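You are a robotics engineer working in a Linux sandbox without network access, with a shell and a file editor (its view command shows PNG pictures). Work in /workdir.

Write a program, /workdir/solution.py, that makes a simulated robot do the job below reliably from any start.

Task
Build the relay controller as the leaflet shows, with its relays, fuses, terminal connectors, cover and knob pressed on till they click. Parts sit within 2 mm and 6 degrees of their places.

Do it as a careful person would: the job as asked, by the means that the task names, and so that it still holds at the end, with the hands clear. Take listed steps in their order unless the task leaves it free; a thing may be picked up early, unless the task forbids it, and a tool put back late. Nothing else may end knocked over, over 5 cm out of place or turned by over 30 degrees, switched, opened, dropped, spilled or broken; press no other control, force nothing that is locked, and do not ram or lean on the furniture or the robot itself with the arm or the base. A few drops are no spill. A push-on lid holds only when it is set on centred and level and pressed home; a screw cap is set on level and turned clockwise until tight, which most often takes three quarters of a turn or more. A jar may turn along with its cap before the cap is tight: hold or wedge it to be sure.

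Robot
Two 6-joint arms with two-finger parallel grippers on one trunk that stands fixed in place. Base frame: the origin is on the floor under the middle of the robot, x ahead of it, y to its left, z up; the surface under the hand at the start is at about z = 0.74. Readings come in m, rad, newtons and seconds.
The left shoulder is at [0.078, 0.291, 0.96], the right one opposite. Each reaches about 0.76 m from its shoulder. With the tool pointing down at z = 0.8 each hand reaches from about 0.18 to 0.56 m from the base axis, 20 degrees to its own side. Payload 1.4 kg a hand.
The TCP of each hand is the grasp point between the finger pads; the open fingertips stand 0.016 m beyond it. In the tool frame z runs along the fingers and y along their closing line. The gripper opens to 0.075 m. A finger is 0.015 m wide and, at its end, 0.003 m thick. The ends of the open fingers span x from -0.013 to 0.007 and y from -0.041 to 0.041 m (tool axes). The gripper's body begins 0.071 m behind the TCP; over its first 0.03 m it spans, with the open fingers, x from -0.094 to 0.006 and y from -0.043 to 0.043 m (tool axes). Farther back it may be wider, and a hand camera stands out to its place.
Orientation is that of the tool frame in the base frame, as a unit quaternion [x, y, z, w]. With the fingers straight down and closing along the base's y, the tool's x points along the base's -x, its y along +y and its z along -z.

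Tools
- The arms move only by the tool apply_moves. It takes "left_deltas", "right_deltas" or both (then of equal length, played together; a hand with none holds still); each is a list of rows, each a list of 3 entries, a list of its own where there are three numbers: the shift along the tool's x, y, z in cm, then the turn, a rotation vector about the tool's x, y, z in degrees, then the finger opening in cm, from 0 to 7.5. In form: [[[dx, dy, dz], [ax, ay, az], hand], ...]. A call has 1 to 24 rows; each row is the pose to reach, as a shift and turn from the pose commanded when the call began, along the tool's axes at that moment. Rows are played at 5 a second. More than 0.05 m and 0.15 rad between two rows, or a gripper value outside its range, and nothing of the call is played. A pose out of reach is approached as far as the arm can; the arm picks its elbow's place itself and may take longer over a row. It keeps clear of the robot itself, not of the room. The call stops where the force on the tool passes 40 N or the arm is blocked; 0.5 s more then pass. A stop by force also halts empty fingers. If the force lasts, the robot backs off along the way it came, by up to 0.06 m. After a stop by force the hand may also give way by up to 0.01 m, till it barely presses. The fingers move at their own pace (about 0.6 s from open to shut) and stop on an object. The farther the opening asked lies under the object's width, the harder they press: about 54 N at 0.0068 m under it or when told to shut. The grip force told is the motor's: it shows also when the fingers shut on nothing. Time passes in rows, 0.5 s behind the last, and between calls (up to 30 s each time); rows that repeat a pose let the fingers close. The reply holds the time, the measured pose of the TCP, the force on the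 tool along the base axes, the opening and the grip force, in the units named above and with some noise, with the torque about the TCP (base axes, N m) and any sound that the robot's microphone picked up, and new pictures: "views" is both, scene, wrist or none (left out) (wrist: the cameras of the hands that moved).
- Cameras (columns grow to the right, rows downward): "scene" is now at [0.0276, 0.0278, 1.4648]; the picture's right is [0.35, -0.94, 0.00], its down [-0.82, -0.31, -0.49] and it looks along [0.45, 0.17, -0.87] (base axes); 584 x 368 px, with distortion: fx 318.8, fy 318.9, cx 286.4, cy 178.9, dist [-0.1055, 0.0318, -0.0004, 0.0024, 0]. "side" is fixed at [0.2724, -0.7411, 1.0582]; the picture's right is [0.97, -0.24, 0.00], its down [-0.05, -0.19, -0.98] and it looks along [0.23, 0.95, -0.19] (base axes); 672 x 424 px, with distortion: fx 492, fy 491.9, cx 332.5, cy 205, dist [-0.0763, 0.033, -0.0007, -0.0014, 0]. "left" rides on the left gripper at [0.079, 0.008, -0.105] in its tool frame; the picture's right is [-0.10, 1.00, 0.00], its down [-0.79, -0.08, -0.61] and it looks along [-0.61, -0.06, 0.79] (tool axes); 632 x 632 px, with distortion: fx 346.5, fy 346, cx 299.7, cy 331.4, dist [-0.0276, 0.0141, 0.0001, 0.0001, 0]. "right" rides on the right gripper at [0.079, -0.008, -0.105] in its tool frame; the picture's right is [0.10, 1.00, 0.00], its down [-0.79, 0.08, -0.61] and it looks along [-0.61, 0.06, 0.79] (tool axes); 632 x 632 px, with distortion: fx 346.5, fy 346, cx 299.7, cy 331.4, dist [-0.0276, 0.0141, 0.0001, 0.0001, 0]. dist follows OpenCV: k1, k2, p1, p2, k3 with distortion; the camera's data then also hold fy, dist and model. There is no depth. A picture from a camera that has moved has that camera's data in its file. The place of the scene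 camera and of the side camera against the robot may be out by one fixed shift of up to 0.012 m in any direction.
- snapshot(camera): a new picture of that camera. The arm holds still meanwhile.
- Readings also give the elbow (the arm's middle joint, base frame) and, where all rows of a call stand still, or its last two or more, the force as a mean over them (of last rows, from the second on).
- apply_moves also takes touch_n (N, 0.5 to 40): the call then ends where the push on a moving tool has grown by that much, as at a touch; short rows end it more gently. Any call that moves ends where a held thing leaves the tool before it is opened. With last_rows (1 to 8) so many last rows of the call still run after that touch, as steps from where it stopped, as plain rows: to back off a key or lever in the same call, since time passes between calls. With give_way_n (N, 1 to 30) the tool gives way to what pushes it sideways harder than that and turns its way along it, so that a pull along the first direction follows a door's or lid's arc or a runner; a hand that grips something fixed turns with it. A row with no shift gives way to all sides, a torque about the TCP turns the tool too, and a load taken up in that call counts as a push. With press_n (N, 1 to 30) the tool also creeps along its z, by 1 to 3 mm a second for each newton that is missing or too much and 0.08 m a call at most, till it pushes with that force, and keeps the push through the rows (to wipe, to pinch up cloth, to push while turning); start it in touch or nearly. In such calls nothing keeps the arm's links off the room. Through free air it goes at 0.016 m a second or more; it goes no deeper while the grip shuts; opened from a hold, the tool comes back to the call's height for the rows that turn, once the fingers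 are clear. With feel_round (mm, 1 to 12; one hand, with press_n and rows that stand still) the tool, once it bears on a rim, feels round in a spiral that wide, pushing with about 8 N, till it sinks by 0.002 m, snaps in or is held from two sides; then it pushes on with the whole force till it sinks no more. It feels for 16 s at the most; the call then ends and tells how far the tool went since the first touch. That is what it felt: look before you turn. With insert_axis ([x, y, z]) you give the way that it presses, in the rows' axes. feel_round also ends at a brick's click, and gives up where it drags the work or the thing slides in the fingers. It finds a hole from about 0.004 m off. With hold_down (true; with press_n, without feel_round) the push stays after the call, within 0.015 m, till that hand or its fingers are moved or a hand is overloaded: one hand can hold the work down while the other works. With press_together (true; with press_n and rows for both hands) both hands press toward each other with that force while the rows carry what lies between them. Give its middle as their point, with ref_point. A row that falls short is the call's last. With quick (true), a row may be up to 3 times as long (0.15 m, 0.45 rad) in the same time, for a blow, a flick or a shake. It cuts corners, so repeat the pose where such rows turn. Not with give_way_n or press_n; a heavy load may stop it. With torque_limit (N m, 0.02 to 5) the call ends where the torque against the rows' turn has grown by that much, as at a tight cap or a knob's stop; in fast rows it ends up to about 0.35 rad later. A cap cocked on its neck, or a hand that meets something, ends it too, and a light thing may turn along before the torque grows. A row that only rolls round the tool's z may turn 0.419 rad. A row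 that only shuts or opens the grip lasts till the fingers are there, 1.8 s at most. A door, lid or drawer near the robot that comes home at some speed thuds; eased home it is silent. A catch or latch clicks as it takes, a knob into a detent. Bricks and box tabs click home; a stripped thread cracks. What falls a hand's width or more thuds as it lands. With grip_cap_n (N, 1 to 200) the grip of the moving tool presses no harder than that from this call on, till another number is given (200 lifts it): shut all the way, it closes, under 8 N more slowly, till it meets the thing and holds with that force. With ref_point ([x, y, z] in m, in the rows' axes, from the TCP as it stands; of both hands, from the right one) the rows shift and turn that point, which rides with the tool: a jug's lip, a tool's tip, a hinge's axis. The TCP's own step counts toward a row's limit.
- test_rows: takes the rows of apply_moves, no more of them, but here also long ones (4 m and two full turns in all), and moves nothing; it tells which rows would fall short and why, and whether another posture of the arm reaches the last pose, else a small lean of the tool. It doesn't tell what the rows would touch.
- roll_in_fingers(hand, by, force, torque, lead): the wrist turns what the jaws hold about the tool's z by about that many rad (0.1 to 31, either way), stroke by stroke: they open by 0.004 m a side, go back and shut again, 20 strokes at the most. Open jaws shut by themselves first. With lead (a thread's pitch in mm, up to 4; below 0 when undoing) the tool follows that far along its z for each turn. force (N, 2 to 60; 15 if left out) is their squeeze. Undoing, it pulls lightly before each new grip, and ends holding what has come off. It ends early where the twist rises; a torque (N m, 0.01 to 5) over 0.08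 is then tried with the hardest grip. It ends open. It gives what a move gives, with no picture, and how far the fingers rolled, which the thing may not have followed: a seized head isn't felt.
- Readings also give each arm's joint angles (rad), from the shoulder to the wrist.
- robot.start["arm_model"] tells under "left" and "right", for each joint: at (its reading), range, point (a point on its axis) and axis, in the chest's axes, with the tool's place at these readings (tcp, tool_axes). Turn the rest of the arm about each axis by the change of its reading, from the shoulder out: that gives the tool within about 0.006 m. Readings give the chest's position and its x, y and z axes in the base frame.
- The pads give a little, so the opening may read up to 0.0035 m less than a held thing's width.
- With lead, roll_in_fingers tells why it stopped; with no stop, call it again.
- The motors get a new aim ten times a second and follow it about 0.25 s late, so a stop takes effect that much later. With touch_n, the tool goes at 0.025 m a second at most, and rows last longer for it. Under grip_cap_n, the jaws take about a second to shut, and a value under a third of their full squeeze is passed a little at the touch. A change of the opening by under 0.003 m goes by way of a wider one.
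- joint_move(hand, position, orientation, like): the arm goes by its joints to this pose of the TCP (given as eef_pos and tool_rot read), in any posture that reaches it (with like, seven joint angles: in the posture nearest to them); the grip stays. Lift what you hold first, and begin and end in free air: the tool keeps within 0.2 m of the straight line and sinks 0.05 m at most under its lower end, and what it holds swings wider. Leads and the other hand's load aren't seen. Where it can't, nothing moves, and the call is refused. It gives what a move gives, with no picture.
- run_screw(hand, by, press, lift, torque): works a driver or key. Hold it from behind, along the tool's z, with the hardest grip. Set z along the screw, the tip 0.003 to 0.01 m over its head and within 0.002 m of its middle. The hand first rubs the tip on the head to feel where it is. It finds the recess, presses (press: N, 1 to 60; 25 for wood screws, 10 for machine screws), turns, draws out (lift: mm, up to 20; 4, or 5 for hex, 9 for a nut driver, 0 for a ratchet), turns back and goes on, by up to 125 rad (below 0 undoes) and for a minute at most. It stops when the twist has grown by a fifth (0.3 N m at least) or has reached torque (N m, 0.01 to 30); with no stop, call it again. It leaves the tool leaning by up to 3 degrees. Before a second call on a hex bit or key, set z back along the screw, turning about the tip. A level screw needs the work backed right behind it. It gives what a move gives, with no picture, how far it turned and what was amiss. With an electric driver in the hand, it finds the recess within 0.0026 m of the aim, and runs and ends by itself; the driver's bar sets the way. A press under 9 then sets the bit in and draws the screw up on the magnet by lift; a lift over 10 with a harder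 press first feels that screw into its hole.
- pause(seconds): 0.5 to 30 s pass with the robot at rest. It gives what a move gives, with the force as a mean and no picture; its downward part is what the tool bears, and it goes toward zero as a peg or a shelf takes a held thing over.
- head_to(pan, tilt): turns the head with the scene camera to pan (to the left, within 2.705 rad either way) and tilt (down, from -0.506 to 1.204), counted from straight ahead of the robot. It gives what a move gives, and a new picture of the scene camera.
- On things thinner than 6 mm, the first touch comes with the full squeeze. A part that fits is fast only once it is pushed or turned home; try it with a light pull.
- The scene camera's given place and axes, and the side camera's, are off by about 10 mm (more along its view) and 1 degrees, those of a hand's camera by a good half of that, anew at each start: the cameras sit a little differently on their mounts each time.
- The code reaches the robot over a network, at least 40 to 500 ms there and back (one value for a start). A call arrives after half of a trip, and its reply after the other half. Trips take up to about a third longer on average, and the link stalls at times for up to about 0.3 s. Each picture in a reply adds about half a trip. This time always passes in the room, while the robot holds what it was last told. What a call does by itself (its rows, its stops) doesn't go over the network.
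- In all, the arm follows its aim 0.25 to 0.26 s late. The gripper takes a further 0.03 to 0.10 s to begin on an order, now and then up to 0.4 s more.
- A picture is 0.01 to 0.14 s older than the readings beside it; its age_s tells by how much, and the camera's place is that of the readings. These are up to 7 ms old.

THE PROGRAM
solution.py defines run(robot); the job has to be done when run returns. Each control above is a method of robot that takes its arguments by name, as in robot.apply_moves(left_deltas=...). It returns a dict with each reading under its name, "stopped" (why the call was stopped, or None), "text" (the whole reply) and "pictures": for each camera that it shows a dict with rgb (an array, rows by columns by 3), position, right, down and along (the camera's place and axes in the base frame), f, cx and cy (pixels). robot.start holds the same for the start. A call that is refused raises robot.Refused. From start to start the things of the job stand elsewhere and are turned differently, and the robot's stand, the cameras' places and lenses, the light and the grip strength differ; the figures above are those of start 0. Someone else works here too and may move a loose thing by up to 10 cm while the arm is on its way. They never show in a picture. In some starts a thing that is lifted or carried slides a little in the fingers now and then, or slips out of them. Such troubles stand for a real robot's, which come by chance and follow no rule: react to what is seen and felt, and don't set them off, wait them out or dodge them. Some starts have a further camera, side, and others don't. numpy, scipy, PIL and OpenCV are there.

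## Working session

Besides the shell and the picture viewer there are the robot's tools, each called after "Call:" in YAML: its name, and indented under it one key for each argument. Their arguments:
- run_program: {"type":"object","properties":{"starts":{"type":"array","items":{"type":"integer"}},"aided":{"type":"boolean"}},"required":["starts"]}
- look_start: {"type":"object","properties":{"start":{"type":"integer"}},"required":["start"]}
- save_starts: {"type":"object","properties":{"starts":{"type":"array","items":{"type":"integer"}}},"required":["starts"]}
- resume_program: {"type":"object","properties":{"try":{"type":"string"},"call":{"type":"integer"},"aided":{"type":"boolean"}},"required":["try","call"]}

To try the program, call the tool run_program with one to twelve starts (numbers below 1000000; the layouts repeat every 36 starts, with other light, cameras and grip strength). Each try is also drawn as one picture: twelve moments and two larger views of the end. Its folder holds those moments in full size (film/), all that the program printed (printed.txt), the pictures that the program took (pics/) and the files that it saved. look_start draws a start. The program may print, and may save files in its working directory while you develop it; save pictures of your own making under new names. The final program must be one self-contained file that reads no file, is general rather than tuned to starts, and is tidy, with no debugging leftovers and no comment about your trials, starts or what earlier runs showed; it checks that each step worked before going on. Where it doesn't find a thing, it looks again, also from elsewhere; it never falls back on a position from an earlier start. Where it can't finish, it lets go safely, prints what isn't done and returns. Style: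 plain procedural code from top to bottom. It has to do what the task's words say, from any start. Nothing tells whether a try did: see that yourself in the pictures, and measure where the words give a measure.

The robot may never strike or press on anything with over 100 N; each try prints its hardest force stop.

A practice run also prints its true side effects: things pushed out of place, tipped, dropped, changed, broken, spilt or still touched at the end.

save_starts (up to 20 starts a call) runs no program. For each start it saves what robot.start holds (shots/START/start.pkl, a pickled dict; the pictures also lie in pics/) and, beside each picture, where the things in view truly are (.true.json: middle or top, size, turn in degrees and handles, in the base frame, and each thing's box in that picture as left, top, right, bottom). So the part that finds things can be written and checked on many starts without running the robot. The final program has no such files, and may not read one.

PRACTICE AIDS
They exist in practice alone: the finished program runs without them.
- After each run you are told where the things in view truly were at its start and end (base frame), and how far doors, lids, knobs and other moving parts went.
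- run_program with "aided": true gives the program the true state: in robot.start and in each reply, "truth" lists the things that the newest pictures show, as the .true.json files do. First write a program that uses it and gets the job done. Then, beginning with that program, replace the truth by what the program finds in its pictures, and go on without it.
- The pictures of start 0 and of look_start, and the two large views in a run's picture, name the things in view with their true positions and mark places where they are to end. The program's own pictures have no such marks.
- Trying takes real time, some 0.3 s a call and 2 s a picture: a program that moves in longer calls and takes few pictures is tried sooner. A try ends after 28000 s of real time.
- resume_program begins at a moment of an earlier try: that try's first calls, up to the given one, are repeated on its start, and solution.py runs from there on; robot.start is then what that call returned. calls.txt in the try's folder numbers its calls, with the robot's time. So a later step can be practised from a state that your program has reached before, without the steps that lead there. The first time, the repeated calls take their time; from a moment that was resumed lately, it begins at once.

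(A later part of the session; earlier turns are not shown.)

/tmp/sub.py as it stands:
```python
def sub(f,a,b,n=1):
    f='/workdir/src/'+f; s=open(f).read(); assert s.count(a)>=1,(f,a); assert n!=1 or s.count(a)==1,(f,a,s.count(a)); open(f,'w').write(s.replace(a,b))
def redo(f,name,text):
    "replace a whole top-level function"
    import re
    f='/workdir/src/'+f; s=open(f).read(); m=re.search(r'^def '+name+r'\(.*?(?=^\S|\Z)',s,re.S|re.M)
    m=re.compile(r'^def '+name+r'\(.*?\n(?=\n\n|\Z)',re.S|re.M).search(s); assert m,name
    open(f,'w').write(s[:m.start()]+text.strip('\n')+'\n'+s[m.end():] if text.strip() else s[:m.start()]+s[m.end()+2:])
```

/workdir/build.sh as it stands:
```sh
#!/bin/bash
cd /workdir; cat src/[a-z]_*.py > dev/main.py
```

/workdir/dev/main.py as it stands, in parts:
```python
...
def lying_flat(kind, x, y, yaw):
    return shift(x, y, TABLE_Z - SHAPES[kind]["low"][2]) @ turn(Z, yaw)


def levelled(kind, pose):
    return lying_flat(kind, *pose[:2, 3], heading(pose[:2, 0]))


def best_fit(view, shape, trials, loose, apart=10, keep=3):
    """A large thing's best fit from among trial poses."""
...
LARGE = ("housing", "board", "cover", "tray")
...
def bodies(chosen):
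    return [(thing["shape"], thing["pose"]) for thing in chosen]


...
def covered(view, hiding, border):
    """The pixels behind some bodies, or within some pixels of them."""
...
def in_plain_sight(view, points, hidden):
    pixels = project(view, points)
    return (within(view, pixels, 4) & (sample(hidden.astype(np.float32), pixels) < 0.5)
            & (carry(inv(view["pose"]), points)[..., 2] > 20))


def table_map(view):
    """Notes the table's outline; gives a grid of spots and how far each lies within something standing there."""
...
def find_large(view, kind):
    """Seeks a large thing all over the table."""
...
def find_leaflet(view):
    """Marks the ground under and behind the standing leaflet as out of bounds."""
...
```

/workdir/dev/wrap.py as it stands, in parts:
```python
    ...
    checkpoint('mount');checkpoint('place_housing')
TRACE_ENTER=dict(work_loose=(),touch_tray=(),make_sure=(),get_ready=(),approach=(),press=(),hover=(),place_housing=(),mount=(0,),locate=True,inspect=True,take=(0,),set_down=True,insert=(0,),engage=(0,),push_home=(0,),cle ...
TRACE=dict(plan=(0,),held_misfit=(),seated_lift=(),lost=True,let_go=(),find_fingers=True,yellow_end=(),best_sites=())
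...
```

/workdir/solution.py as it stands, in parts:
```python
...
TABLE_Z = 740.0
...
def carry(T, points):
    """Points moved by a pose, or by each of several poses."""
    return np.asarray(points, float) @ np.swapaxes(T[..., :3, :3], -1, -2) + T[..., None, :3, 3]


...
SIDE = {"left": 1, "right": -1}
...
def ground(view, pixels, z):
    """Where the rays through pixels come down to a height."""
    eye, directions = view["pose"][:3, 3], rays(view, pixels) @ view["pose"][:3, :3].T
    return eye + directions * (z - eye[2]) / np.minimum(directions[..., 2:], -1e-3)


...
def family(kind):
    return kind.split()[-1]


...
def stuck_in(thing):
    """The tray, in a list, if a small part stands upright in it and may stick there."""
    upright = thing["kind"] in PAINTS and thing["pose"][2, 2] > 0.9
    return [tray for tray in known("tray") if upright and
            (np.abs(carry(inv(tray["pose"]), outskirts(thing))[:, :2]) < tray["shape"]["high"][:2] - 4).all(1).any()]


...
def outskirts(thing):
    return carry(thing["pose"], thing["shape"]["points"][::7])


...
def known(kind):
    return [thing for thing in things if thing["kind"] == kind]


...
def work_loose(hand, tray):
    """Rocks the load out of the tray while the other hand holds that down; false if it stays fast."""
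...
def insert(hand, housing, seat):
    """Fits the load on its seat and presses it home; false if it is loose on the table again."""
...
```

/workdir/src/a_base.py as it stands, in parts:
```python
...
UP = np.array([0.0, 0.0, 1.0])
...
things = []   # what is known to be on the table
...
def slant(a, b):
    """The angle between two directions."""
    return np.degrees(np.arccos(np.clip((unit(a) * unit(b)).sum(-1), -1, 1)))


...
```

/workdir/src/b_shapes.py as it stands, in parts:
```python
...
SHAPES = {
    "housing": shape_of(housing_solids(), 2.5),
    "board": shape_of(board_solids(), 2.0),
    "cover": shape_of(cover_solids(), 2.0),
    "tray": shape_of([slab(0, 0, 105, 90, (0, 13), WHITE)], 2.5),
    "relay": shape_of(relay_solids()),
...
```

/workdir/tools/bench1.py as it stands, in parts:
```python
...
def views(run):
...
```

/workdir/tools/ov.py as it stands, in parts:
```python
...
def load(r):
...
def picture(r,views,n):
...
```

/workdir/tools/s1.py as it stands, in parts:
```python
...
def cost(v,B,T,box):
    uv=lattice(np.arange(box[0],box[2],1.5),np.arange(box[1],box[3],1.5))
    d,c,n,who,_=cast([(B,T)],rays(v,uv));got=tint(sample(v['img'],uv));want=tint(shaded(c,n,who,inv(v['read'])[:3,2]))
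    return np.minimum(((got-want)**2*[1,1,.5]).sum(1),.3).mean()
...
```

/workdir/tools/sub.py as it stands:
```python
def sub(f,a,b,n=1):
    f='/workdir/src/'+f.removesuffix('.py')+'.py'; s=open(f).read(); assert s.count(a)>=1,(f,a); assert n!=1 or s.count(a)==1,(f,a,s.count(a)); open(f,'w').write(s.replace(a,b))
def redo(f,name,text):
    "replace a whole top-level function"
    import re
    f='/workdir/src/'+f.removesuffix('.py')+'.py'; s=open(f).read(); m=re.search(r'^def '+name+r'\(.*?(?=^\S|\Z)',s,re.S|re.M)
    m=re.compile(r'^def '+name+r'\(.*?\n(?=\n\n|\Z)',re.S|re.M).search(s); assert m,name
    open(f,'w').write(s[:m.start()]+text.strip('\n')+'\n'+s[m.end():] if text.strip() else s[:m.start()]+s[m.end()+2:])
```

Call:
run_program:
  starts: [226,245]

```text
start 226: the program ran to its end; ended at 1577 s after 843 calls; force stops 0; side effects: none; picture: runs/040_start226/film.png
truly, at the start (base frame, m): grey controller housing middle [0.389, 0.173, 0.751], turned 66.0 degrees; green controller board middle [0.273, 0.383, 0.768], turned 77.0 degrees; blue plug-in relay middle [0.588, -0.05, 0.756], turned 111.0 degrees; blue plug-in relay middle [0.236, -0.186, 0.756], turned -109.0 degrees; blue plug-in relay middle [0.338, -0.238, 0.756], turned -140.0 degrees; blue plug-in relay middle [0.583, 0.0, 0.756], turned -24.0 degrees; yellow blade fuse middle [0.504, -0.226, 0.744], turned 128.0 degrees; red blade fuse middle [0.482, 0.008, 0.749], turned -174.0 degrees; green terminal connector middle [0.553, 0.217, 0.752], turned -39.0 degrees; green terminal connector middle [0.256, -0.128, 0.752], turned -61.0 degrees; green terminal connector middle [0.308, 0.039, 0.752], turned 97.0 degrees; orange terminal connector middle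 [0.253, -0.031, 0.752], turned -142.0 degrees; grey terminal connector middle [0.249, 0.106, 0.752], turned -55.0 degrees; grey controller cover middle [0.374, 0.573, 0.758], turned -10.0 degrees; black knob middle [0.432, 0.319, 0.748], turned 90.0 degrees; white parts tray middle [0.38, -0.1, 0.746], turned -90.0 degrees
truly, at the end (base frame, m): grey controller housing middle [0.39, 0.178, 0.751], turned 65.0 degrees; green controller board middle [0.39, 0.178, 0.777], turned 65.0 degrees; blue plug-in relay middle [0.388, 0.175, 0.768], turned 65.0 degrees; blue plug-in relay middle [0.362, 0.118, 0.768], turned 65.0 degrees; blue plug-in relay middle [0.38, 0.156, 0.768], turned 65.0 degrees; blue plug-in relay middle [0.371, 0.137, 0.768], turned 65.0 degrees; yellow blade fuse middle [0.398, 0.196, 0.766], turned -115.0 degrees; red blade fuse middle [0.405, 0.212, 0.766], turned -115.0 degrees; green terminal connector middle [0.446, 0.203, 0.764], turned 65.0 degrees; green terminal connector middle [0.427, 0.161, 0.764], turned 65.0 degrees; green terminal connector middle [0.408, 0.119, 0.764], turned 65.0 degrees; orange terminal connector middle [0.333, 0.153, 0.764], turned 65.0 degrees; grey terminal connector middle [0.365, 0.223, 0.764], turned 65.0 degrees; grey controller cover middle [0.39, 0.178, 0.775], turned 65.0 degrees; black knob middle [0.416, 0.236, 0.802], turned -27.0 degrees
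fitted: board
fitted: relay
fitted: relay
fitted: relay
fitted: relay
fitted: yellow fuse
fitted: red fuse
fitted: green connector
fitted: green connector
fitted: green connector
fitted: grey connector
fitted: orange connector
fitted: cover
fitted: knob

start 245: the program ran to its end; ended at 734 s after 359 calls; force stops 0; side effects: none; picture: runs/040_start245/film.png
truly, at the start (base frame, m): grey controller housing middle [0.441, 0.105, 0.751], turned -98.0 degrees; green controller board middle [0.356, 0.436, 0.768], turned -114.0 degrees; blue plug-in relay middle [0.541, 0.091, 0.756], turned -71.0 degrees; blue plug-in relay middle [0.583, 0.01, 0.756], turned -66.0 degrees; blue plug-in relay middle [0.288, -0.216, 0.756], turned 25.0 degrees; blue plug-in relay middle [0.273, -0.271, 0.756], turned -94.0 degrees; yellow blade fuse middle [0.443, -0.098, 0.761], turned 180.0 degrees; red blade fuse middle [0.541, -0.052, 0.744], turned -142.0 degrees; green terminal connector middle [0.335, 0.166, 0.752], turned 138.0 degrees; green terminal connector middle [0.294, -0.065, 0.752], turned 71.0 degrees; green terminal connector middle [0.536, 0.027, 0.752], turned -161.0 degrees; orange terminal connector middle [0.263, -0.105, 0.752], turned -164.0 degrees; grey terminal connector middle [0.611, -0.306, 0.752], turned 173.0 degrees; grey controller cover middle [0.492, 0.367, 0.758], turned -93.0 degrees; black knob middle [0.594, 0.356, 0.748], turned -36.0 degrees; white parts tray middle [0.43, -0.2, 0.746], turned -90.0 degrees
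truly, at the end (base frame, m): grey controller housing middle [0.384, 0.072, 0.751], turned 53.0 degrees; green controller board middle [0.384, 0.072, 0.777], turned 53.0 degrees; blue plug-in relay middle [0.345, 0.019, 0.768], turned 54.0 degrees; blue plug-in relay middle [0.357, 0.036, 0.768], turned 53.0 degrees; blue plug-in relay middle [0.35, -0.159, 0.769], turned 59.0 degrees; blue plug-in relay middle [0.37, 0.053, 0.768], turned 53.0 degrees; yellow blade fuse middle [0.443, -0.098, 0.76], turned 180.0 degrees; red blade fuse middle [0.541, -0.052, 0.744], turned -142.0 degrees; green terminal connector middle [0.335, 0.166, 0.752], turned 138.0 degrees; green terminal connector middle [0.294, -0.065, 0.752], turned 71.0 degrees; green terminal connector middle [0.536, 0.027, 0.752], turned -161.0 degrees; orange terminal connector middle [0.263, -0.105, 0.752], turned -164.0 degrees; grey terminal connector middle [0.611, -0.306, 0.752], turned 173.0 degrees; grey controller cover middle [0.492, 0.367, 0.758], turned -93.0 degrees; black knob middle [0.594, 0.356, 0.748], turned -36.0 degrees
fitted: board
fitted: relay
fitted: relay
fitted: relay
stopped because the relay is not to be found; not fitted: relay, yellow fuse, red fuse, green connector, green connector, green connector, grey connector, orange connector, cover, knob
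```

```bash
cd /workdir; ls runs/040_start245/pics | tail -22 | tr '\n' ' '; tail -50 runs/040_start245/calls.txt | cut -c1-150 | grep -n -i "left the\|stop\|head" 
```

```text
369_left.json 369_left.png 376_left.json 376_left.png 380_left.json 380_left.png 383_left.json 383_left.png 385_left.json 385_left.png 388_left.json 388_left.png 391_left.json 391_left.png 393_left.json 393_left.png 396_left.json 396_left.png 400_left.json 400_left.png 402_left.json 402_left.png 
```

```bash
cd /workdir && grep -n -i "left the\|stop\|head_to" runs/040_start245/calls.txt | cut -c1-170; tail -3 runs/040_start245/calls.txt | cut -c1-200;  ls runs/040_start245/pics/*.png | wc -l; ls runs/040_start245/pics | grep scene.png | tr '\n' ' '
```

```text
5:5 11.0 s head_to
6:6 15.9 s head_to
43:43 102.7 s head_to
357 724.9 s snapshot
358 731.4 s apply_moves
359 734.1 s apply_moves
88
000_scene.png 006_scene.png 007_scene.png 055_scene.png 
```

```bash
cd /workdir && python - <<'E'
import cv2,numpy as np,glob
fs=sorted(glob.glob('runs/040_start245/pics/*.png'))[-12:]
print([f.split('/')[-1] for f in fs])
ims=[cv2.resize(cv2.imread(f),(316,316),interpolation=cv2.INTER_AREA) for f in fs]
cv2.imwrite('v.png',np.vstack([np.hstack(ims[i:i+4]) for i in (0,4,8)]))
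E
```

```text
['365_left.png', '369_left.png', '376_left.png', '380_left.png', '383_left.png', '385_left.png', '388_left.png', '391_left.png', '393_left.png', '396_left.png', '400_left.png', '402_left.png']
```

View /workdir/v.png

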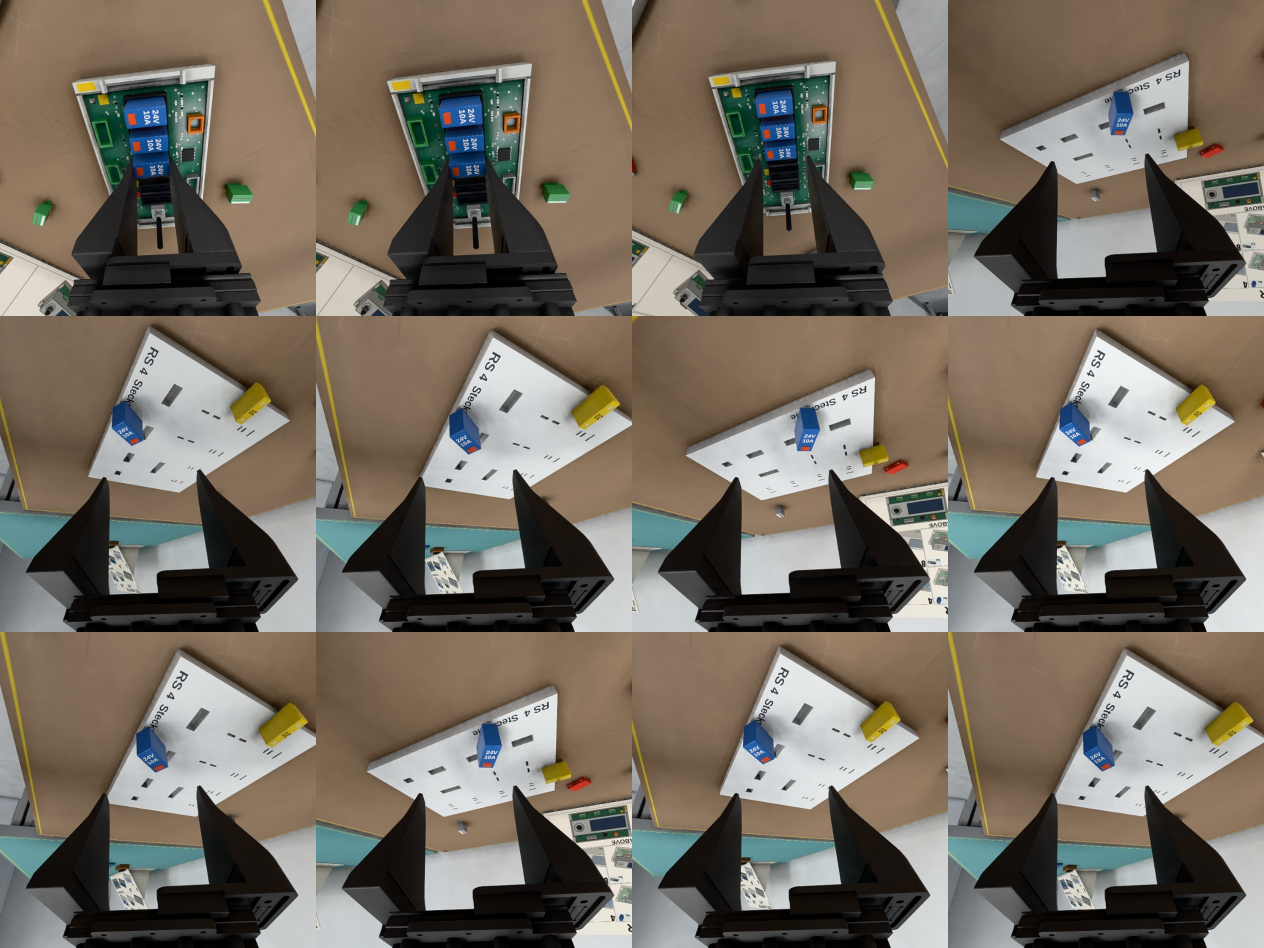

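```bash
cd /workdir && grep -n "def blobs" -A28 src/j_world.py && grep -n "def stuck_in" -A6 src/h_plan.py && grep -n "def examine" -A16 src/j_world.py | grep -n floor
```

```text
91:def blobs(view):
92-    """Kind, pixel and place of each patch of colour that may be a loose small part, and the hidden pixels."""
93-    border, opened, least_girth = (9, 3, 8) if view["hand"] else (2, 1, 5)
94-    labels, (table, far), found = view["labels"], table_top(view), []
95-    large = bodies(thing for thing in things if thing["kind"] not in (*PAINTS, "tray"))
96-    hidden = covered(view, large, border) | covered(view, view["screens"], 24) | far
97-    neutral = (((labels >= NEUTRAL) | (view["image"].max(-1) < 52))
98-               & ~covered(view, bodies(known("tray")), border) & table)
99-    for index, kind in enumerate(list(PAINTS)[:NEUTRAL] + [None]):
100-        mask = ((labels == index if kind else neutral) & ~hidden).astype(np.uint8)
101-        mask = cv2.morphologyEx(mask, cv2.MORPH_OPEN, square(max(opened, 2 * (kind is None))))
102-        mask = cv2.morphologyEx(mask, cv2.MORPH_CLOSE, square(border | 1))
103-        _, regions, stats, centres = cv2.connectedComponentsWithStats(mask)
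104-        spots = ground(view, centres[1:], TABLE_Z + 12)
105-        scales = carry(inv(view["pose"]), spots)[:, 2] / view["focal"][0]
106-        areas = stats[1:, cv2.CC_STAT_AREA] * scales ** 2
107-        least_area, inset = (130, -4) if kind else (180, 8)
108-        for k in np.nonzero((areas > least_area) & (areas < 3500) & on_table(spots[:, None], inset))[0]:
109-            region = (regions == k + 1).astype(np.uint8)
110-            if (2 * cv2.distanceTransform(region, cv2.DIST_L2, 3).max() - 1) * scales[k] > least_girth:
111-                shade = kind or ("knob" if np.median(view["image"][region > 0]) < 65 else "grey connector")
112-                found.append(dict(kind=shade, pixel=centres[k + 1], spot=spots[k], area=areas[k]))
113-            neutral &= cv2.dilate(region, square(border + 3 | 1)) == 0
114-    near = 17 if view["hand"] else 26
115-    distinct = [blob for blob in found if not any(
116-        other["area"] > 1.8 * blob["area"] and norm(other["spot"] - blob["spot"]) < near for other in found)]
117-    return distinct, hidden
118-
119-
88:def stuck_in(thing):
89-    """The tray, in a list, if a small part stands upright in it and may stick there."""
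90-    upright = thing["kind"] in PAINTS and thing["pose"][2, 2] > 0.9
91-    return [tray for tray in known("tray") if upright and
92-            (np.abs(carry(inv(tray["pose"]), outskirts(thing))[:, :2]) < tray["shape"]["high"][:2] - 4).all(1).any()]
93-
94-
5:164-    floor = TABLE_Z + relief(*(other for other in things if other["kind"] in PAINTS))[0].take(cells(middle_of(thing)))
6:165-    best = identify(view, thing["kind"], thing["pixel"], floor, view["screens"] + bodies(near))[0]
12:171-        thing.update(pose=resting(thing["shape"], attitude, middle_of(thing), floor), sure=True)
```

```bash
cd /workdir && python - <<'E'
import sys; sys.path.insert(0,'tools')
from sub import sub, redo
sub('j_world','''        spots = ground(view, centres[1:], TABLE_Z + 12)
''','''        spots = ground(view, centres[1:], TABLE_Z + 25)
        spots = np.where(over_tray(spots)[:, None], spots, ground(view, centres[1:], TABLE_Z + 12))
''')
redo('h_plan','stuck_in','''def over_tray(points):
    """Which of some points lie over the tray."""
    over = [(np.abs(carry(inv(tray["pose"]), points)[:, :2]) < tray["shape"]["high"][:2] - 4).all(1)
            for tray in known("tray")]
    return np.any([np.zeros(len(points), bool), *over], axis=0)


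def may_stick(thing):
    """True of a fuse that stands with its blades in the tray."""
    return family(thing["kind"]) == "fuse" and thing["pose"][2, 2] > 0.9 and over_tray(outskirts(thing)).any()
''')
sub('h_plan','RESTS[0 if stuck_in(thing) else 1:3]','RESTS[0 if may_stick(thing) else 1:3]')
sub('h_plan','''        for tray in stuck_in(thing):   # the other hand needs the greater part of the tray
            on_own_side = np.array(list(SIDE.values())) * (thing["pose"] - tray["pose"])[1, 3] > 0
            cost[~on_own_side, count] = np.inf''','''        if may_stick(thing):   # the other hand needs the greater part of the tray
            on_own_side = np.array(list(SIDE.values())) * (thing["pose"] - known("tray")[0]["pose"])[1, 3] > 0
            cost[~on_own_side, count] = np.inf''')
sub('k_hands','    trays = stuck_in(thing)\n','    stuck = may_stick(thing)\n')
sub('k_hands','*((6, 3, 8, 0.25) if trays else','*((6, 3, 8, 0.25) if stuck else')
sub('k_hands','if trays and not work_loose(hand, trays[0]):','if stuck and not work_loose(hand, known("tray")[0]):')
E
./build.sh; grep -n stuck_in dev/*.py tools/*.py; cp solution.py fallback_040.py; printf "import sys; sys.path.insert(0,'/workdir/dev')\nimport wrap\ndef run(robot): wrap.run(robot)\n" > devsol.py; cp devsol.py solution.py
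```

```text
(no output)
```

Call:
run_program:
  starts: [245]
  aided: true

```text
start 245: the program ran to its end; ended at 779 s after 366 calls; force stops 0; side effects: none; picture: runs/041_start245/film.png
truly, at the start (base frame, m): grey controller housing middle [0.441, 0.105, 0.751], turned -98.0 degrees; green controller board middle [0.356, 0.436, 0.768], turned -114.0 degrees; blue plug-in relay middle [0.541, 0.091, 0.756], turned -71.0 degrees; blue plug-in relay middle [0.583, 0.01, 0.756], turned -66.0 degrees; blue plug-in relay middle [0.288, -0.216, 0.756], turned 25.0 degrees; blue plug-in relay middle [0.273, -0.271, 0.756], turned -94.0 degrees; yellow blade fuse middle [0.443, -0.098, 0.761], turned 180.0 degrees; red blade fuse middle [0.541, -0.052, 0.744], turned -142.0 degrees; green terminal connector middle [0.335, 0.166, 0.752], turned 138.0 degrees; green terminal connector middle [0.294, -0.065, 0.752], turned 71.0 degrees; green terminal connector middle [0.536, 0.027, 0.752], turned -161.0 degrees; orange terminal connector middle [0.263, -0.105, 0.752], turned -164.0 degrees; grey terminal connector middle [0.611, -0.306, 0.752], turned 173.0 degrees; grey controller cover middle [0.492, 0.367, 0.758], turned -93.0 degrees; black knob middle [0.594, 0.356, 0.748], turned -36.0 degrees; white parts tray middle [0.43, -0.2, 0.746], turned -90.0 degrees
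truly, at the end (base frame, m): grey controller housing middle [0.386, 0.069, 0.751], turned 53.0 degrees; green controller board middle [0.386, 0.069, 0.777], turned 53.0 degrees; blue plug-in relay middle [0.347, 0.016, 0.768], turned 53.0 degrees; blue plug-in relay middle [0.359, 0.033, 0.768], turned 53.0 degrees; blue plug-in relay middle [0.348, -0.16, 0.769], turned 59.0 degrees; blue plug-in relay middle [0.372, 0.05, 0.768], turned 53.0 degrees; yellow blade fuse middle [0.443, -0.098, 0.76], turned 180.0 degrees; red blade fuse middle [0.541, -0.052, 0.744], turned -142.0 degrees; green terminal connector middle [0.335, 0.166, 0.752], turned 138.0 degrees; green terminal connector middle [0.294, -0.065, 0.752], turned 71.0 degrees; green terminal connector middle [0.536, 0.027, 0.752], turned -161.0 degrees; orange terminal connector middle [0.263, -0.105, 0.752], turned -164.0 degrees; grey terminal connector middle [0.611, -0.306, 0.752], turned 173.0 degrees; grey controller cover middle [0.492, 0.367, 0.758], turned -93.0 degrees; black knob middle [0.594, 0.356, 0.748], turned -36.0 degrees
fitted: board
fitted: relay
fitted: relay
fitted: relay
stopped because the relay is not to be found; not fitted: relay, yellow fuse, red fuse, green connector, green connector, green connector, grey connector, orange connector, cover, knob
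calls 366 clock 778.9 cpu 52
```

```bash
cd /workdir && n=$(grep -n "CHECKPOINT" runs/041_start245/log.txt | tail -1 | cut -d: -f1); tail -n +$n runs/041_start245/log.txt | cut -c1-170 | head -44; grep -n "lost\|!!.*stop" runs/041_start245/log.txt | cut -c1-200; python tools/lg.py 041_start245 | sed -e 's/HEARD: SNAP \[[^]]*\]/SNAP/g' -e 's/,-\?0°//g' | cut -c1-200
```

```text
 339  707.1 CHECKPOINT 339
 339  707.1 mount relay
 339  707.1   locate relay
 339  707.1     inspect <relay (360.8,-193.4,740.0 y0.0)> 1
 343  718.8         fit view343 unit share 0.82 (371.5,71.9,737.4 y54.7 t0.5) [-1.9  6.  -2.6  0.2  0.4  0.6]
 343  718.8       notice view343 -> [<housing (371.5,71.9,740.0 y54.7)> <relay (341.8,-142.7,740.0 y0.0)> <yellow fuse (439.7,-81.8,740.0 y0.0)> <green connector (281.6,-
 343  718.8         identify view343 relay share 0.91 (340.6,-154.6,748.5 y60.4 t0.2) ['5.81', '5.29', '4.77']
 343  718.8     = False  
 343  718.8     inspect <relay (340.5,-154.7,740.0 y60.4)> 0
 347  733.1       notice view347 -> [<relay (359.9,-189.0,740.0 y0.0)> <yellow fuse (461.0,-105.1,740.0 y0.0)> <orange connector (257.4,-110.5,740.0 y0.0)>]  
 347  733.1         identify view347 relay share 0.84 (347.6,-165.3,758.5 y60.3 t2.5) ['4.79', '3.68', '3.56']
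 347  733.1     = False  
 347  733.1     inspect <relay (347.3,-164.6,740.0 y60.3)> 0
 349  736.1       notice view349 -> [<relay (360.8,-188.9,740.0 y0.0)> <yellow fuse (462.6,-103.9,740.0 y0.0)> <orange connector (258.1,-111.8,740.0 y0.0)>]  
 349  736.1         identify view349 relay share 0.29 (355.1,-178.3,742.1 y-108.2 t2.7) ['3.69', '3.68', '3.58']
 349  736.1     = False  
 349  736.1     inspect <relay (360.8,-188.9,740.0 y0.0)> 0
 351  739.0       notice view351 -> [<relay (356.6,-183.2,740.0 y0.0)> <yellow fuse (460.6,-100.5,740.0 y0.0)>]  
 351  739.0         identify view351 relay share 0.32 (368.6,-182.9,760.5 y-114.7 rest3 t1.0) ['3.83', '3.80', '3.78']
 351  739.0     = False  
 351  739.0     inspect <relay (356.6,-183.2,740.0 y0.0)> 1
 354  744.2       notice view354 -> [<relay (371.6,-165.9,740.0 y0.0)> <yellow fuse (468.6,-92.4,740.0 y0.0)> <red fuse (523.2,-56.5,740.0 y0.0)> <grey connector (618.2,-
 354  744.2         identify view354 relay share 0.30 (361.5,-165.9,742.1 y50.9 t2.7) ['2.93', '2.90', '2.59']
 354  744.2     = False  
 357  755.2       fit view357 cover share 0.85 (477.0,374.4,740.8 y-93.2 t0.6) [-4.6 -1.9  0.8 -0.5 -0.4 -0.1]
 357  755.2       fit view357 unit share 0.73 (374.3,76.7,742.2 y53.9 t1.0) [ 5.5  0.5  2.2  0.8  0.5 -0.8]
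 357  755.2     notice view357 -> list11 | cover(477,374), leaflet(758,108), red fuse?(523,-44), grey con?(604,-299), green co(325,164), knob?(569,358), green co?(285,-56
 357  755.2     inspect <relay (345.2,-152.0,740.0 y0.0)> 0
 360  763.6       notice view360 -> [<relay (359.3,-190.0,740.0 y0.0)> <yellow fuse (460.6,-106.0,740.0 y0.0)> <orange connector (257.2,-110.9,740.0 y0.0)>]  
 360  763.6         identify view360 relay share 0.90 (347.4,-165.9,758.1 y60.3 t1.9) ['4.75', '3.57', '3.53']
 360  763.6     = False  
 360  763.6     inspect <relay (347.1,-165.3,740.0 y60.3)> 0
 362  766.5       notice view362 -> [<relay (358.8,-190.5,740.0 y0.0)> <yellow fuse (461.4,-105.6,740.0 y0.0)> <orange connector (256.6,-113.4,740.0 y0.0)>]  
 362  766.5         identify view362 relay share 0.26 (353.1,-179.2,742.5 y72.1 t2.6) ['3.73', '3.71', '3.63']
 362  766.5     = False  
 362  766.5     inspect <relay (358.8,-190.5,740.0 y0.0)> 0
 364  769.4       notice view364 -> [<relay (354.5,-184.9,740.0 y0.0)> <yellow fuse (459.2,-102.7,740.0 y0.0)>]  
 364  769.4         identify view364 relay share 0.21 (351.0,-177.3,740.0 y72.8 t1.8) ['3.74', '3.73', '3.69']
 364  769.4     = False  
 364  769.4 withdraw 
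 364  769.4   set_aside_load left
 364  769.4   = None  
 366  778.9   set_aside_load right
 366  778.9   = None  

#44 104s place_housing: [l33 c0] TAK46 .73 SET54 .77 SET_ASIDE_LOAD LEFT@65
#68 156s mount board: [l34 c0] TAK70 .75 APP78 .73 .72 ENG84 .83(-2.8,1.2,z13.9) .77(0.0,-1.1,z18.5) .84(0.9,1.1,z16.0) .86(1.5,1.0,z13.6) .70(2.4,1.2,z13.3) .81(0.7,-0.2,z13.0) .88(-0.2,0.3,z0.5) PRE
#120 245s mount relay: ir.93 ig.93 [l14 c0 via 283,622,740 y-60] TAK123 .78 SET131 .76 SET_ASIDE_LOAD LEFT@140 ir.95 [l29 c0] TAK143 .77 APP151 .68 .77 .83 ENG159 .80(-0.7,-0.0,z6.0) .81(-0.2,0.1,z3.5
#175 353s mount relay: ir.98 ir.81 [r14 c0 via 343,-158,740 y60] TAK180 .82 SET188 .60 SET_ASIDE_LOAD RIGHT@196 ir.25 ✗201 ir.25 ✗203 ir.83 ir.75 [r14 c0 via 343,274,740 y-30] TAK206 .67 SET218 .68 SE
#268 554s mount relay: ir.97 ✗272 ir.36 ✗276 ir.97 ✗280 ir.74 [r29 c0 via 283,118,740 y-60] TAK282 .82 SET290 .74 SET_ASIDE_LOAD RIGHT@300 ir.93 ig.75 [l29 c0] TAK305 .80 APP313 .89 .82 .83 ENG318 .80
#339 707s mount relay: ir.91 ✗343 ir.84 ✗347 ir.29 ✗349 ir.32 ✗351 ir.30 ✗354 ir.90 ✗360 ir.26 ✗362 ir.21 ✗364
#364 769s withdraw: SET_ASIDE_LOAD LEFT@364 SET_ASIDE_LOAD RIGHT@366 END cpu 52
```

```bash
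cd /workdir && head -22 runs/041_start245/log.txt | cut -c1-200; for f in runs/03[1-6]*/log.txt; do grep -m1 "best_fit.*tray" $f | awk '{printf "%s ", $7}'; done; ls runs/041_start245/pics | grep scene.png | head -4; python - <<'E'
import cv2,numpy as np,glob
fs=sorted(glob.glob('/workdir/runs/041_start245/pics/*scene.png'))[1:3]
cv2.imwrite('/workdir/v.png',np.hstack([cv2.imread(f) for f in fs]))
E
```

```text
   0    0.0 get_ready 
   2    4.3     fit view2 shape8 share 0.91 (109.8,564.3,1002.5 y-101.1 rest5 t0.1) [-0.3  0.7  1.5 -0.1  0.1  0. ]
   2    4.3     fit view2 shape8 share 0.91 (109.8,564.3,1002.5 y-101.1 rest5 t0.1) [-0.3  0.7 -2.5 -0.1  0.1  0. ]
   2    4.3     fit view2 shape8 share 0.91 (109.8,564.3,1002.5 y-101.1 rest5 t0.1) [ 2.7 -0.8  1.5 -0.1  0.1  0. ]
   2    4.3   find_fingers left -> None  
   4    9.0     fit view4 shape8 share 0.89 (115.7,-558.8,997.6 y101.3 rest5 t0.6) [-0.9 -0.4  1.2  0.3 -0.  -0.5]
   4    9.0     fit view4 shape8 share 0.89 (115.7,-558.8,997.6 y101.3 rest5 t0.6) [ 2.1 -0.4 -2.8  0.3 -0.  -0.5]
   4    9.0     fit view4 shape8 share 0.89 (115.7,-558.8,997.6 y101.3 rest5 t0.6) [-0.9 -0.4 -2.8  0.3 -0.  -0.5]
   4    9.0   find_fingers right -> None  
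   5   10.9     best_fit view5 tray share 0.46 (893.7,241.6,734.6 y-175.1 t13.1) 
   5   10.9     best_fit view5 board share 0.73 (344.0,439.4,734.8 y-113.9 t0.6) 
   5   10.9     best_fit view5 cover share 0.98 (478.7,368.1,733.9 y-94.5 t1.3) 
   5   10.9     best_fit view5 housing share 0.64 (429.3,108.1,732.6 y81.9 t0.6) 
   6   15.5     best_fit view6 tray share 0.47 (867.2,230.0,760.1 y-174.3 t13.2) 
   7   18.0     best_fit view7 tray share 0.40 (870.2,234.9,764.2 y107.7 t15.1) 
   9   21.8     best_fit view9 board share 0.85 (358.8,447.3,743.8 y-117.8 t2.6) 
   9   21.8     best_fit view9 cover share 0.99 (489.3,367.9,744.0 y-97.5 t2.8) 
   9   21.8   solve_calibration  -> None left [-0.5  0.3  0.4  1.6 -1.2  2.5] [-1.3 -7.5 -2.8  0.  -0.  -0.1] right [-0. -0.  0. -0. -0. -0.] [-3.5 -3.9 -4.5  0.  -0.   0.6] head [ 3.2 -1.8 -5.5  0.1 
  11   25.3     best_fit view11 cover share 1.00 (484.3,363.3,740.9 y-94.9 t0.3) 
  11   25.3   solve_calibration  -> None left [-0.3 -0.3  1.2  1.4 -1.2  3. ] [-1.4 -7.6 -2.8  0.  -0.  -0.1] right [ 0. -0.  0. -0.  0. -0.] [-3.5 -3.9 -4.5  0.  -0.   0.6] head [ 5.  -1.3 -6.6  0.  
  13   29.1     best_fit view13 cover share 1.00 (480.8,363.8,740.6 y-94.1 t0.2) 
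  13   29.1   solve_calibration  -> None left [-0.2 -0.2  1.1  1.5 -1.1  3.3] [-1.3 -7.7 -2.8 -0.  -0.1 -0.1] right [ 0.  0. -0. -0. -0.  0.] [-3.5 -3.9 -4.5  0.  -0.   0.6] head [ 5.3 -1.8 -6.   0.1 
0.94 0.99 0.93 0.94 0.99 0.94 0.33 0.97 0.87 0.98 0.99 0.95 0.99 0.98 0.99 0.98 0.94 0.97 0.99 0.99 0.99 0.99 1.00 0.95 0.99 0.95 000_scene.png
006_scene.png
007_scene.png
008_scene.png
```

View /workdir/v.png

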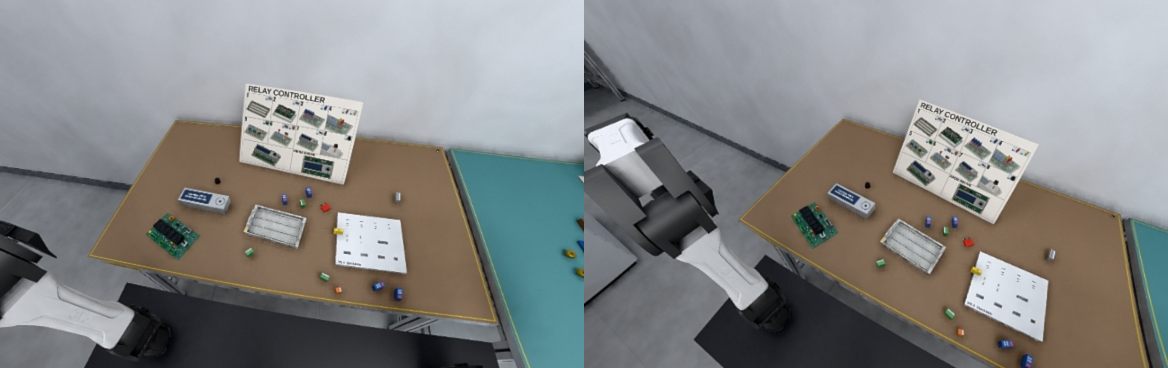

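```bash
cd /workdir && sed -n 1,30p tools/ov.py | cut -c1-220; grep -n "def find_large" -A16 src/j_world.py;  grep -n "def find_all_large" -A18 src/k_hands.py
```

```text
"""ov.py RUN view[:full] ... : overlays of the fits made in those views -> v.png"""
import sys,glob,pickle,json; sys.path[:0]=['/workdir/dev','/workdir/tools']
from main import *
import main as M
def folder(r): return sorted(glob.glob(f'/workdir/runs/{r}*'))[0]
def load(r):
    f=open(folder(r)+'/fits.pkl','rb');views={};shapes={};fits={}
    while True:
        try: x=pickle.load(f)
        except Exception: break
        if x[0]=='shape': shapes[x[1]]=x[2]
        elif x[0]=='view': views[x[1]]=x[2:]
        else: fits.setdefault(x[1],[]).append((x[2],shapes[x[3]],x[4],x[5]))
    return views,fits
def picture(r,views,n):
    v=dict(views[n][0]);cam=v['hand'] or 'scene'
    fs=[f for f in sorted(glob.glob(folder(r)+f'/pics/*_{cam}.png'))]
    ns=[k for k in views if (views[k][0]['hand'] or 'scene')==cam]
    off=OFF.setdefault((r,cam),1 if fs[0].split('/')[-1].startswith('000') else 0)
    path=fs[ns.index(n)+off];rgb=cv2.imread(path)[:,:,::-1].copy()
    v['image']=balanced(rgb);v['tint']=tint(v['image']);v['labels']=sort_colours(v['tint']);v['rgb']=rgb
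    v['screens']=[(shape_of(finger_solids(views[n][1])+[PALM]),v['tool'])] if v['hand'] else []
    return v
OFF={}
def draw(view,bodies,s=2,box=None,pad=25,others=()):
    im=np.clip(view['image'],0,255).astype(np.uint8)[:,:,::-1]
    if box is None:
        uv=project(view,carry(bodies[0][1],bodies[0][0]['corners']));box=np.r_[np.clip(uv.min(0)-pad,0,view['size']-20),np.clip(uv.max(0)+pad,20,view['size'])].astype(int)
    s=s or 560/max(box[2]-box[0],box[3]-box[1])
    lo=np.array(box[:2]);im=cv2.resize(im[box[1]:box[3],box[0]:box[2]],None,fx=s,fy=s,interpolation=cv2.INTER_CUBIC)
55:def find_large(view, kind):
56-    """Seeks a large thing all over the table."""
57-    spots, depth = table_map(view)
58-    others = covered(view, bodies(thing for thing in things if thing["kind"] in LARGE and thing["kind"] != kind), 0)
59-    half = min(SHAPES[kind]["high"][:2])
60-    chosen = (depth > 0.6 * half) & (depth < 1.3 * half + 20) & in_plain_sight(view, spots, others)
61-    x, y, _ = spots[::2, ::2][chosen[::2, ::2]].T
62-    if not len(x):
63-        return dict(share=0.0)
64-    trials = lying_flat(kind, x[:, None], y[:, None], np.arange(0, 180 if kind in ("tray", "housing") else 360, 12))
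65-    shape = known(kind)[0]["shape"] if known(kind) else SHAPES[kind]
66-    return best_fit(view, shape, trials.reshape(-1, 4, 4), True, 25, 12)
67-
68-
69-def find_leaflet(view):
70-    """Marks the ground under and behind the standing leaflet as out of bounds."""
71-    spots, depth = table_map(view)
97:def find_all_large():
98-    """Finds the tray, the board, the cover and the housing with the head's camera; gives those sightings."""
99-    sightings = []
100-    for number in range(len(HEAD_POSES)):
101-        view = survey(number)
102-        for kind in ("tray", "board", "cover", "housing"):
103-            result = dict(share=0) if known(kind) else find_large(view, kind)
104-            if result["share"] > 0.5:
105-                things.append(dict(kind=kind, shape=SHAPES[kind], pose=levelled(kind, result["pose"])))
106-                sightings.append(sighting(view, things[-1], result))
107-        find_leaflet(view)
108-        if all(known(kind) for kind in LARGE):
109-            break
110-    if not all(known(kind) for kind in ("board", "cover", "housing")):
111-        raise RuntimeError("the housing, the board or the cover is not to be seen")
112-    return sightings
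113-
114-
115-def look_at_marks(hand, marks, number):
```

```bash
cd /workdir && python - <<'E'
import sys; sys.path.insert(0,'tools')
from sub import sub, redo
redo('j_world','find_large','''def find_large(view, kind):
    """Seeks a large thing all over the table, next to the leaflet last; gives its fit, or None."""
    spots, depth = table_map(view)
    shape = known(kind)[0]["shape"] if known(kind) else SHAPES[kind]
    half, yaws = min(shape["high"][:2]), np.arange(0, 180 if kind in ("tray", "housing") else 360, 12)
    for shunned in ({*LARGE, "leaflet"} - {kind}, {*LARGE} - {kind}):
        others = covered(view, bodies(thing for thing in things if thing["kind"] in shunned), 0)
        chosen = (depth > 0.6 * half) & (depth < 1.3 * half + 20) & in_plain_sight(view, spots, others)
        x, y, _ = spots[::2, ::2][chosen[::2, ::2]].T
        if len(x):
            result = best_fit(view, shape, lying_flat(kind, x[:, None], y[:, None], yaws).reshape(-1, 4, 4), True, 25, 12)
            if result["share"] > 0.5 and slant(result["pose"][:3, 2], UP) < 8:
                return result
    return None
''')
sub('k_hands','''        for kind in ("tray", "board", "cover", "housing"):
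            result = dict(share=0) if known(kind) else find_large(view, kind)
            if result["share"] > 0.5:
''','''        find_leaflet(view)
        for kind in ("tray", "board", "cover", "housing"):
            result = None if known(kind) else find_large(view, kind)
            if result:
''')
sub('k_hands','''            result = find_large(view, kind) if kind in LARGE else dict(share=0)
            if result["share"] > 0.5:
''','''            result = find_large(view, kind) if kind in LARGE else None
            if result:
''')
E
./build.sh; cat > tools/headtest.py <<'E'
import sys,os,time; sys.path[:0]=['/workdir/tools']
from ov import *
cv2.setNumThreads(1)
for d in sorted(glob.glob('/workdir/runs/0[34]*/fits.pkl')):
    r=d.split('/')[-2];views,_=load(r)
    if 5 not in views or views[5][0]['hand'] or not views[5][2]: continue
    v=picture(r,views,5);things.clear();t=time.time();find_leaflet(v);out=''
    for kind in ("tray", "board", "cover", "housing"):
        x=find_large(v,kind);T=[np.array(a['centre'][:2])*1000 for a in views[5][2] if kind in a['name']]
        if x: things.append(dict(kind=kind,shape=SHAPES[kind],pose=levelled(kind,x['pose'])))
        out+=f" {x['share']:.2f}/{norm(x['pose'][:2,3]-T[0]):.0f}/{slant(x['pose'][:3,2],UP):.0f}" if x else ' NONE'
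    print(r[9:],out,f'{time.time()-t:.0f}s',end=' | ')
E
OMP_NUM_THREADS=1 python tools/headtest.py
```

```text
Traceback (most recent call last):
  File "/workdir/tools/headtest.py", line 11, in <module>
    out+=f" {x['share']:.2f}/{norm(x['pose'][:2,3]-T[0]):.0f}/{slant(x['pose'][:3,2],UP):.0f}" if x else ' NONE'
                                                   ~^^^
IndexError: list index out of range
```

```bash
cd /workdir && sed -i "s/-T\[0\])/-(T+[0])[0])/" tools/headtest.py && OMP_NUM_THREADS=1 python tools/headtest.py
```

```text
24  0.94/418/1 0.79/19/1 0.96/17/2 0.80/14/3 1s | 108  0.94/519/2 0.73/20/2 0.98/22/1 0.59/23/3 1s | 112  0.99/478/1 0.72/16/1 0.96/14/1 0.65/19/1 1s | 115  0.93/387/2 0.78/13/1 0.99/12/1 0.65/12/3 2s | 118  0.94/378/0 0.70/20/2 0.99/20/2 0.75/17/3 2s | 127  0.99/534/0 0.62/2/1 0.97/19/3 0.62/7/1 2s | 137  0.94/455/0 0.73/19/1 0.98/20/1 0.64/16/3 1s | 139  0.98/382/0 0.70/19/1 0.98/24/4 0.60/18/2 1s | 142  0.97/456/1 0.77/3/1 0.91/3/1 0.68/3/1 2s | 144  0.87/521/1 0.79/12/1 0.98/15/1 0.61/16/3 2s | 148  0.98/457/1 0.83/24/1 0.98/29/3 0.75/25/2 1s | 151  0.99/364/1 0.78/36/1 0.99/41/2 0.69/26/2 2s | 154  0.95/390/1 0.73/14/0 0.98/16/0 0.69/15/1 2s | 163  0.99/518/1 0.77/35/1 0.98/36/1 0.71/33/1 1s | 171  0.98/374/2 0.72/13/1 0.98/18/2 0.64/9/6 2s | 175  0.99/391/2 0.77/23/1 0.91/19/1 0.72/24/3 1s | 178  0.98/464/1 0.80/13/0 0.91/13/2 0.67/14/2 2s | 180  0.94/523/1 0.70/8/0 0.98/14/1 0.68/12/2 1s | 182  0.97/434/2 0.75/11/1 0.98/7/1 0.68/15/3 1s | 184  0.99/484/0 0.81/9/1 0.95/6/2 0.77/8/1 1s | 195  0.99/490/1 0.79/16/1 0.98/13/1 0.71/11/1 1s | 196  0.99/446/1 0.79/5/1 0.97/3/1 0.63/3/1 1s | 199  0.99/541/1 0.70/2/0 0.97/3/0 0.65/4/2 3s | 201  1.00/498/0 0.75/12/0 0.99/13/1 0.72/12/1 1s | 207  0.95/381/1 0.77/22/1 0.98/18/0 0.64/25/5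 2s | 213  0.99/420/0 0.79/15/1 0.99/21/1 0.63/22/1 2s | 214  0.95/443/1 0.80/19/1 0.91/21/0 0.71/22/2 1s | 245  0.93/460/1 0.73/12/1 0.98/13/1 0.64/12/1 1s | 
```

```bash
cd /workdir && python - <<'E'
import sys; sys.path.insert(0,'tools')
from sub import sub
sub('j_world','UP) < 8:','UP) < 10:')
E
python tools/wrapfmt.py src/*.py; ./build.sh; sed -i "s/set_aside_load=True,//" dev/wrap.py
```

```text
(no output)
```

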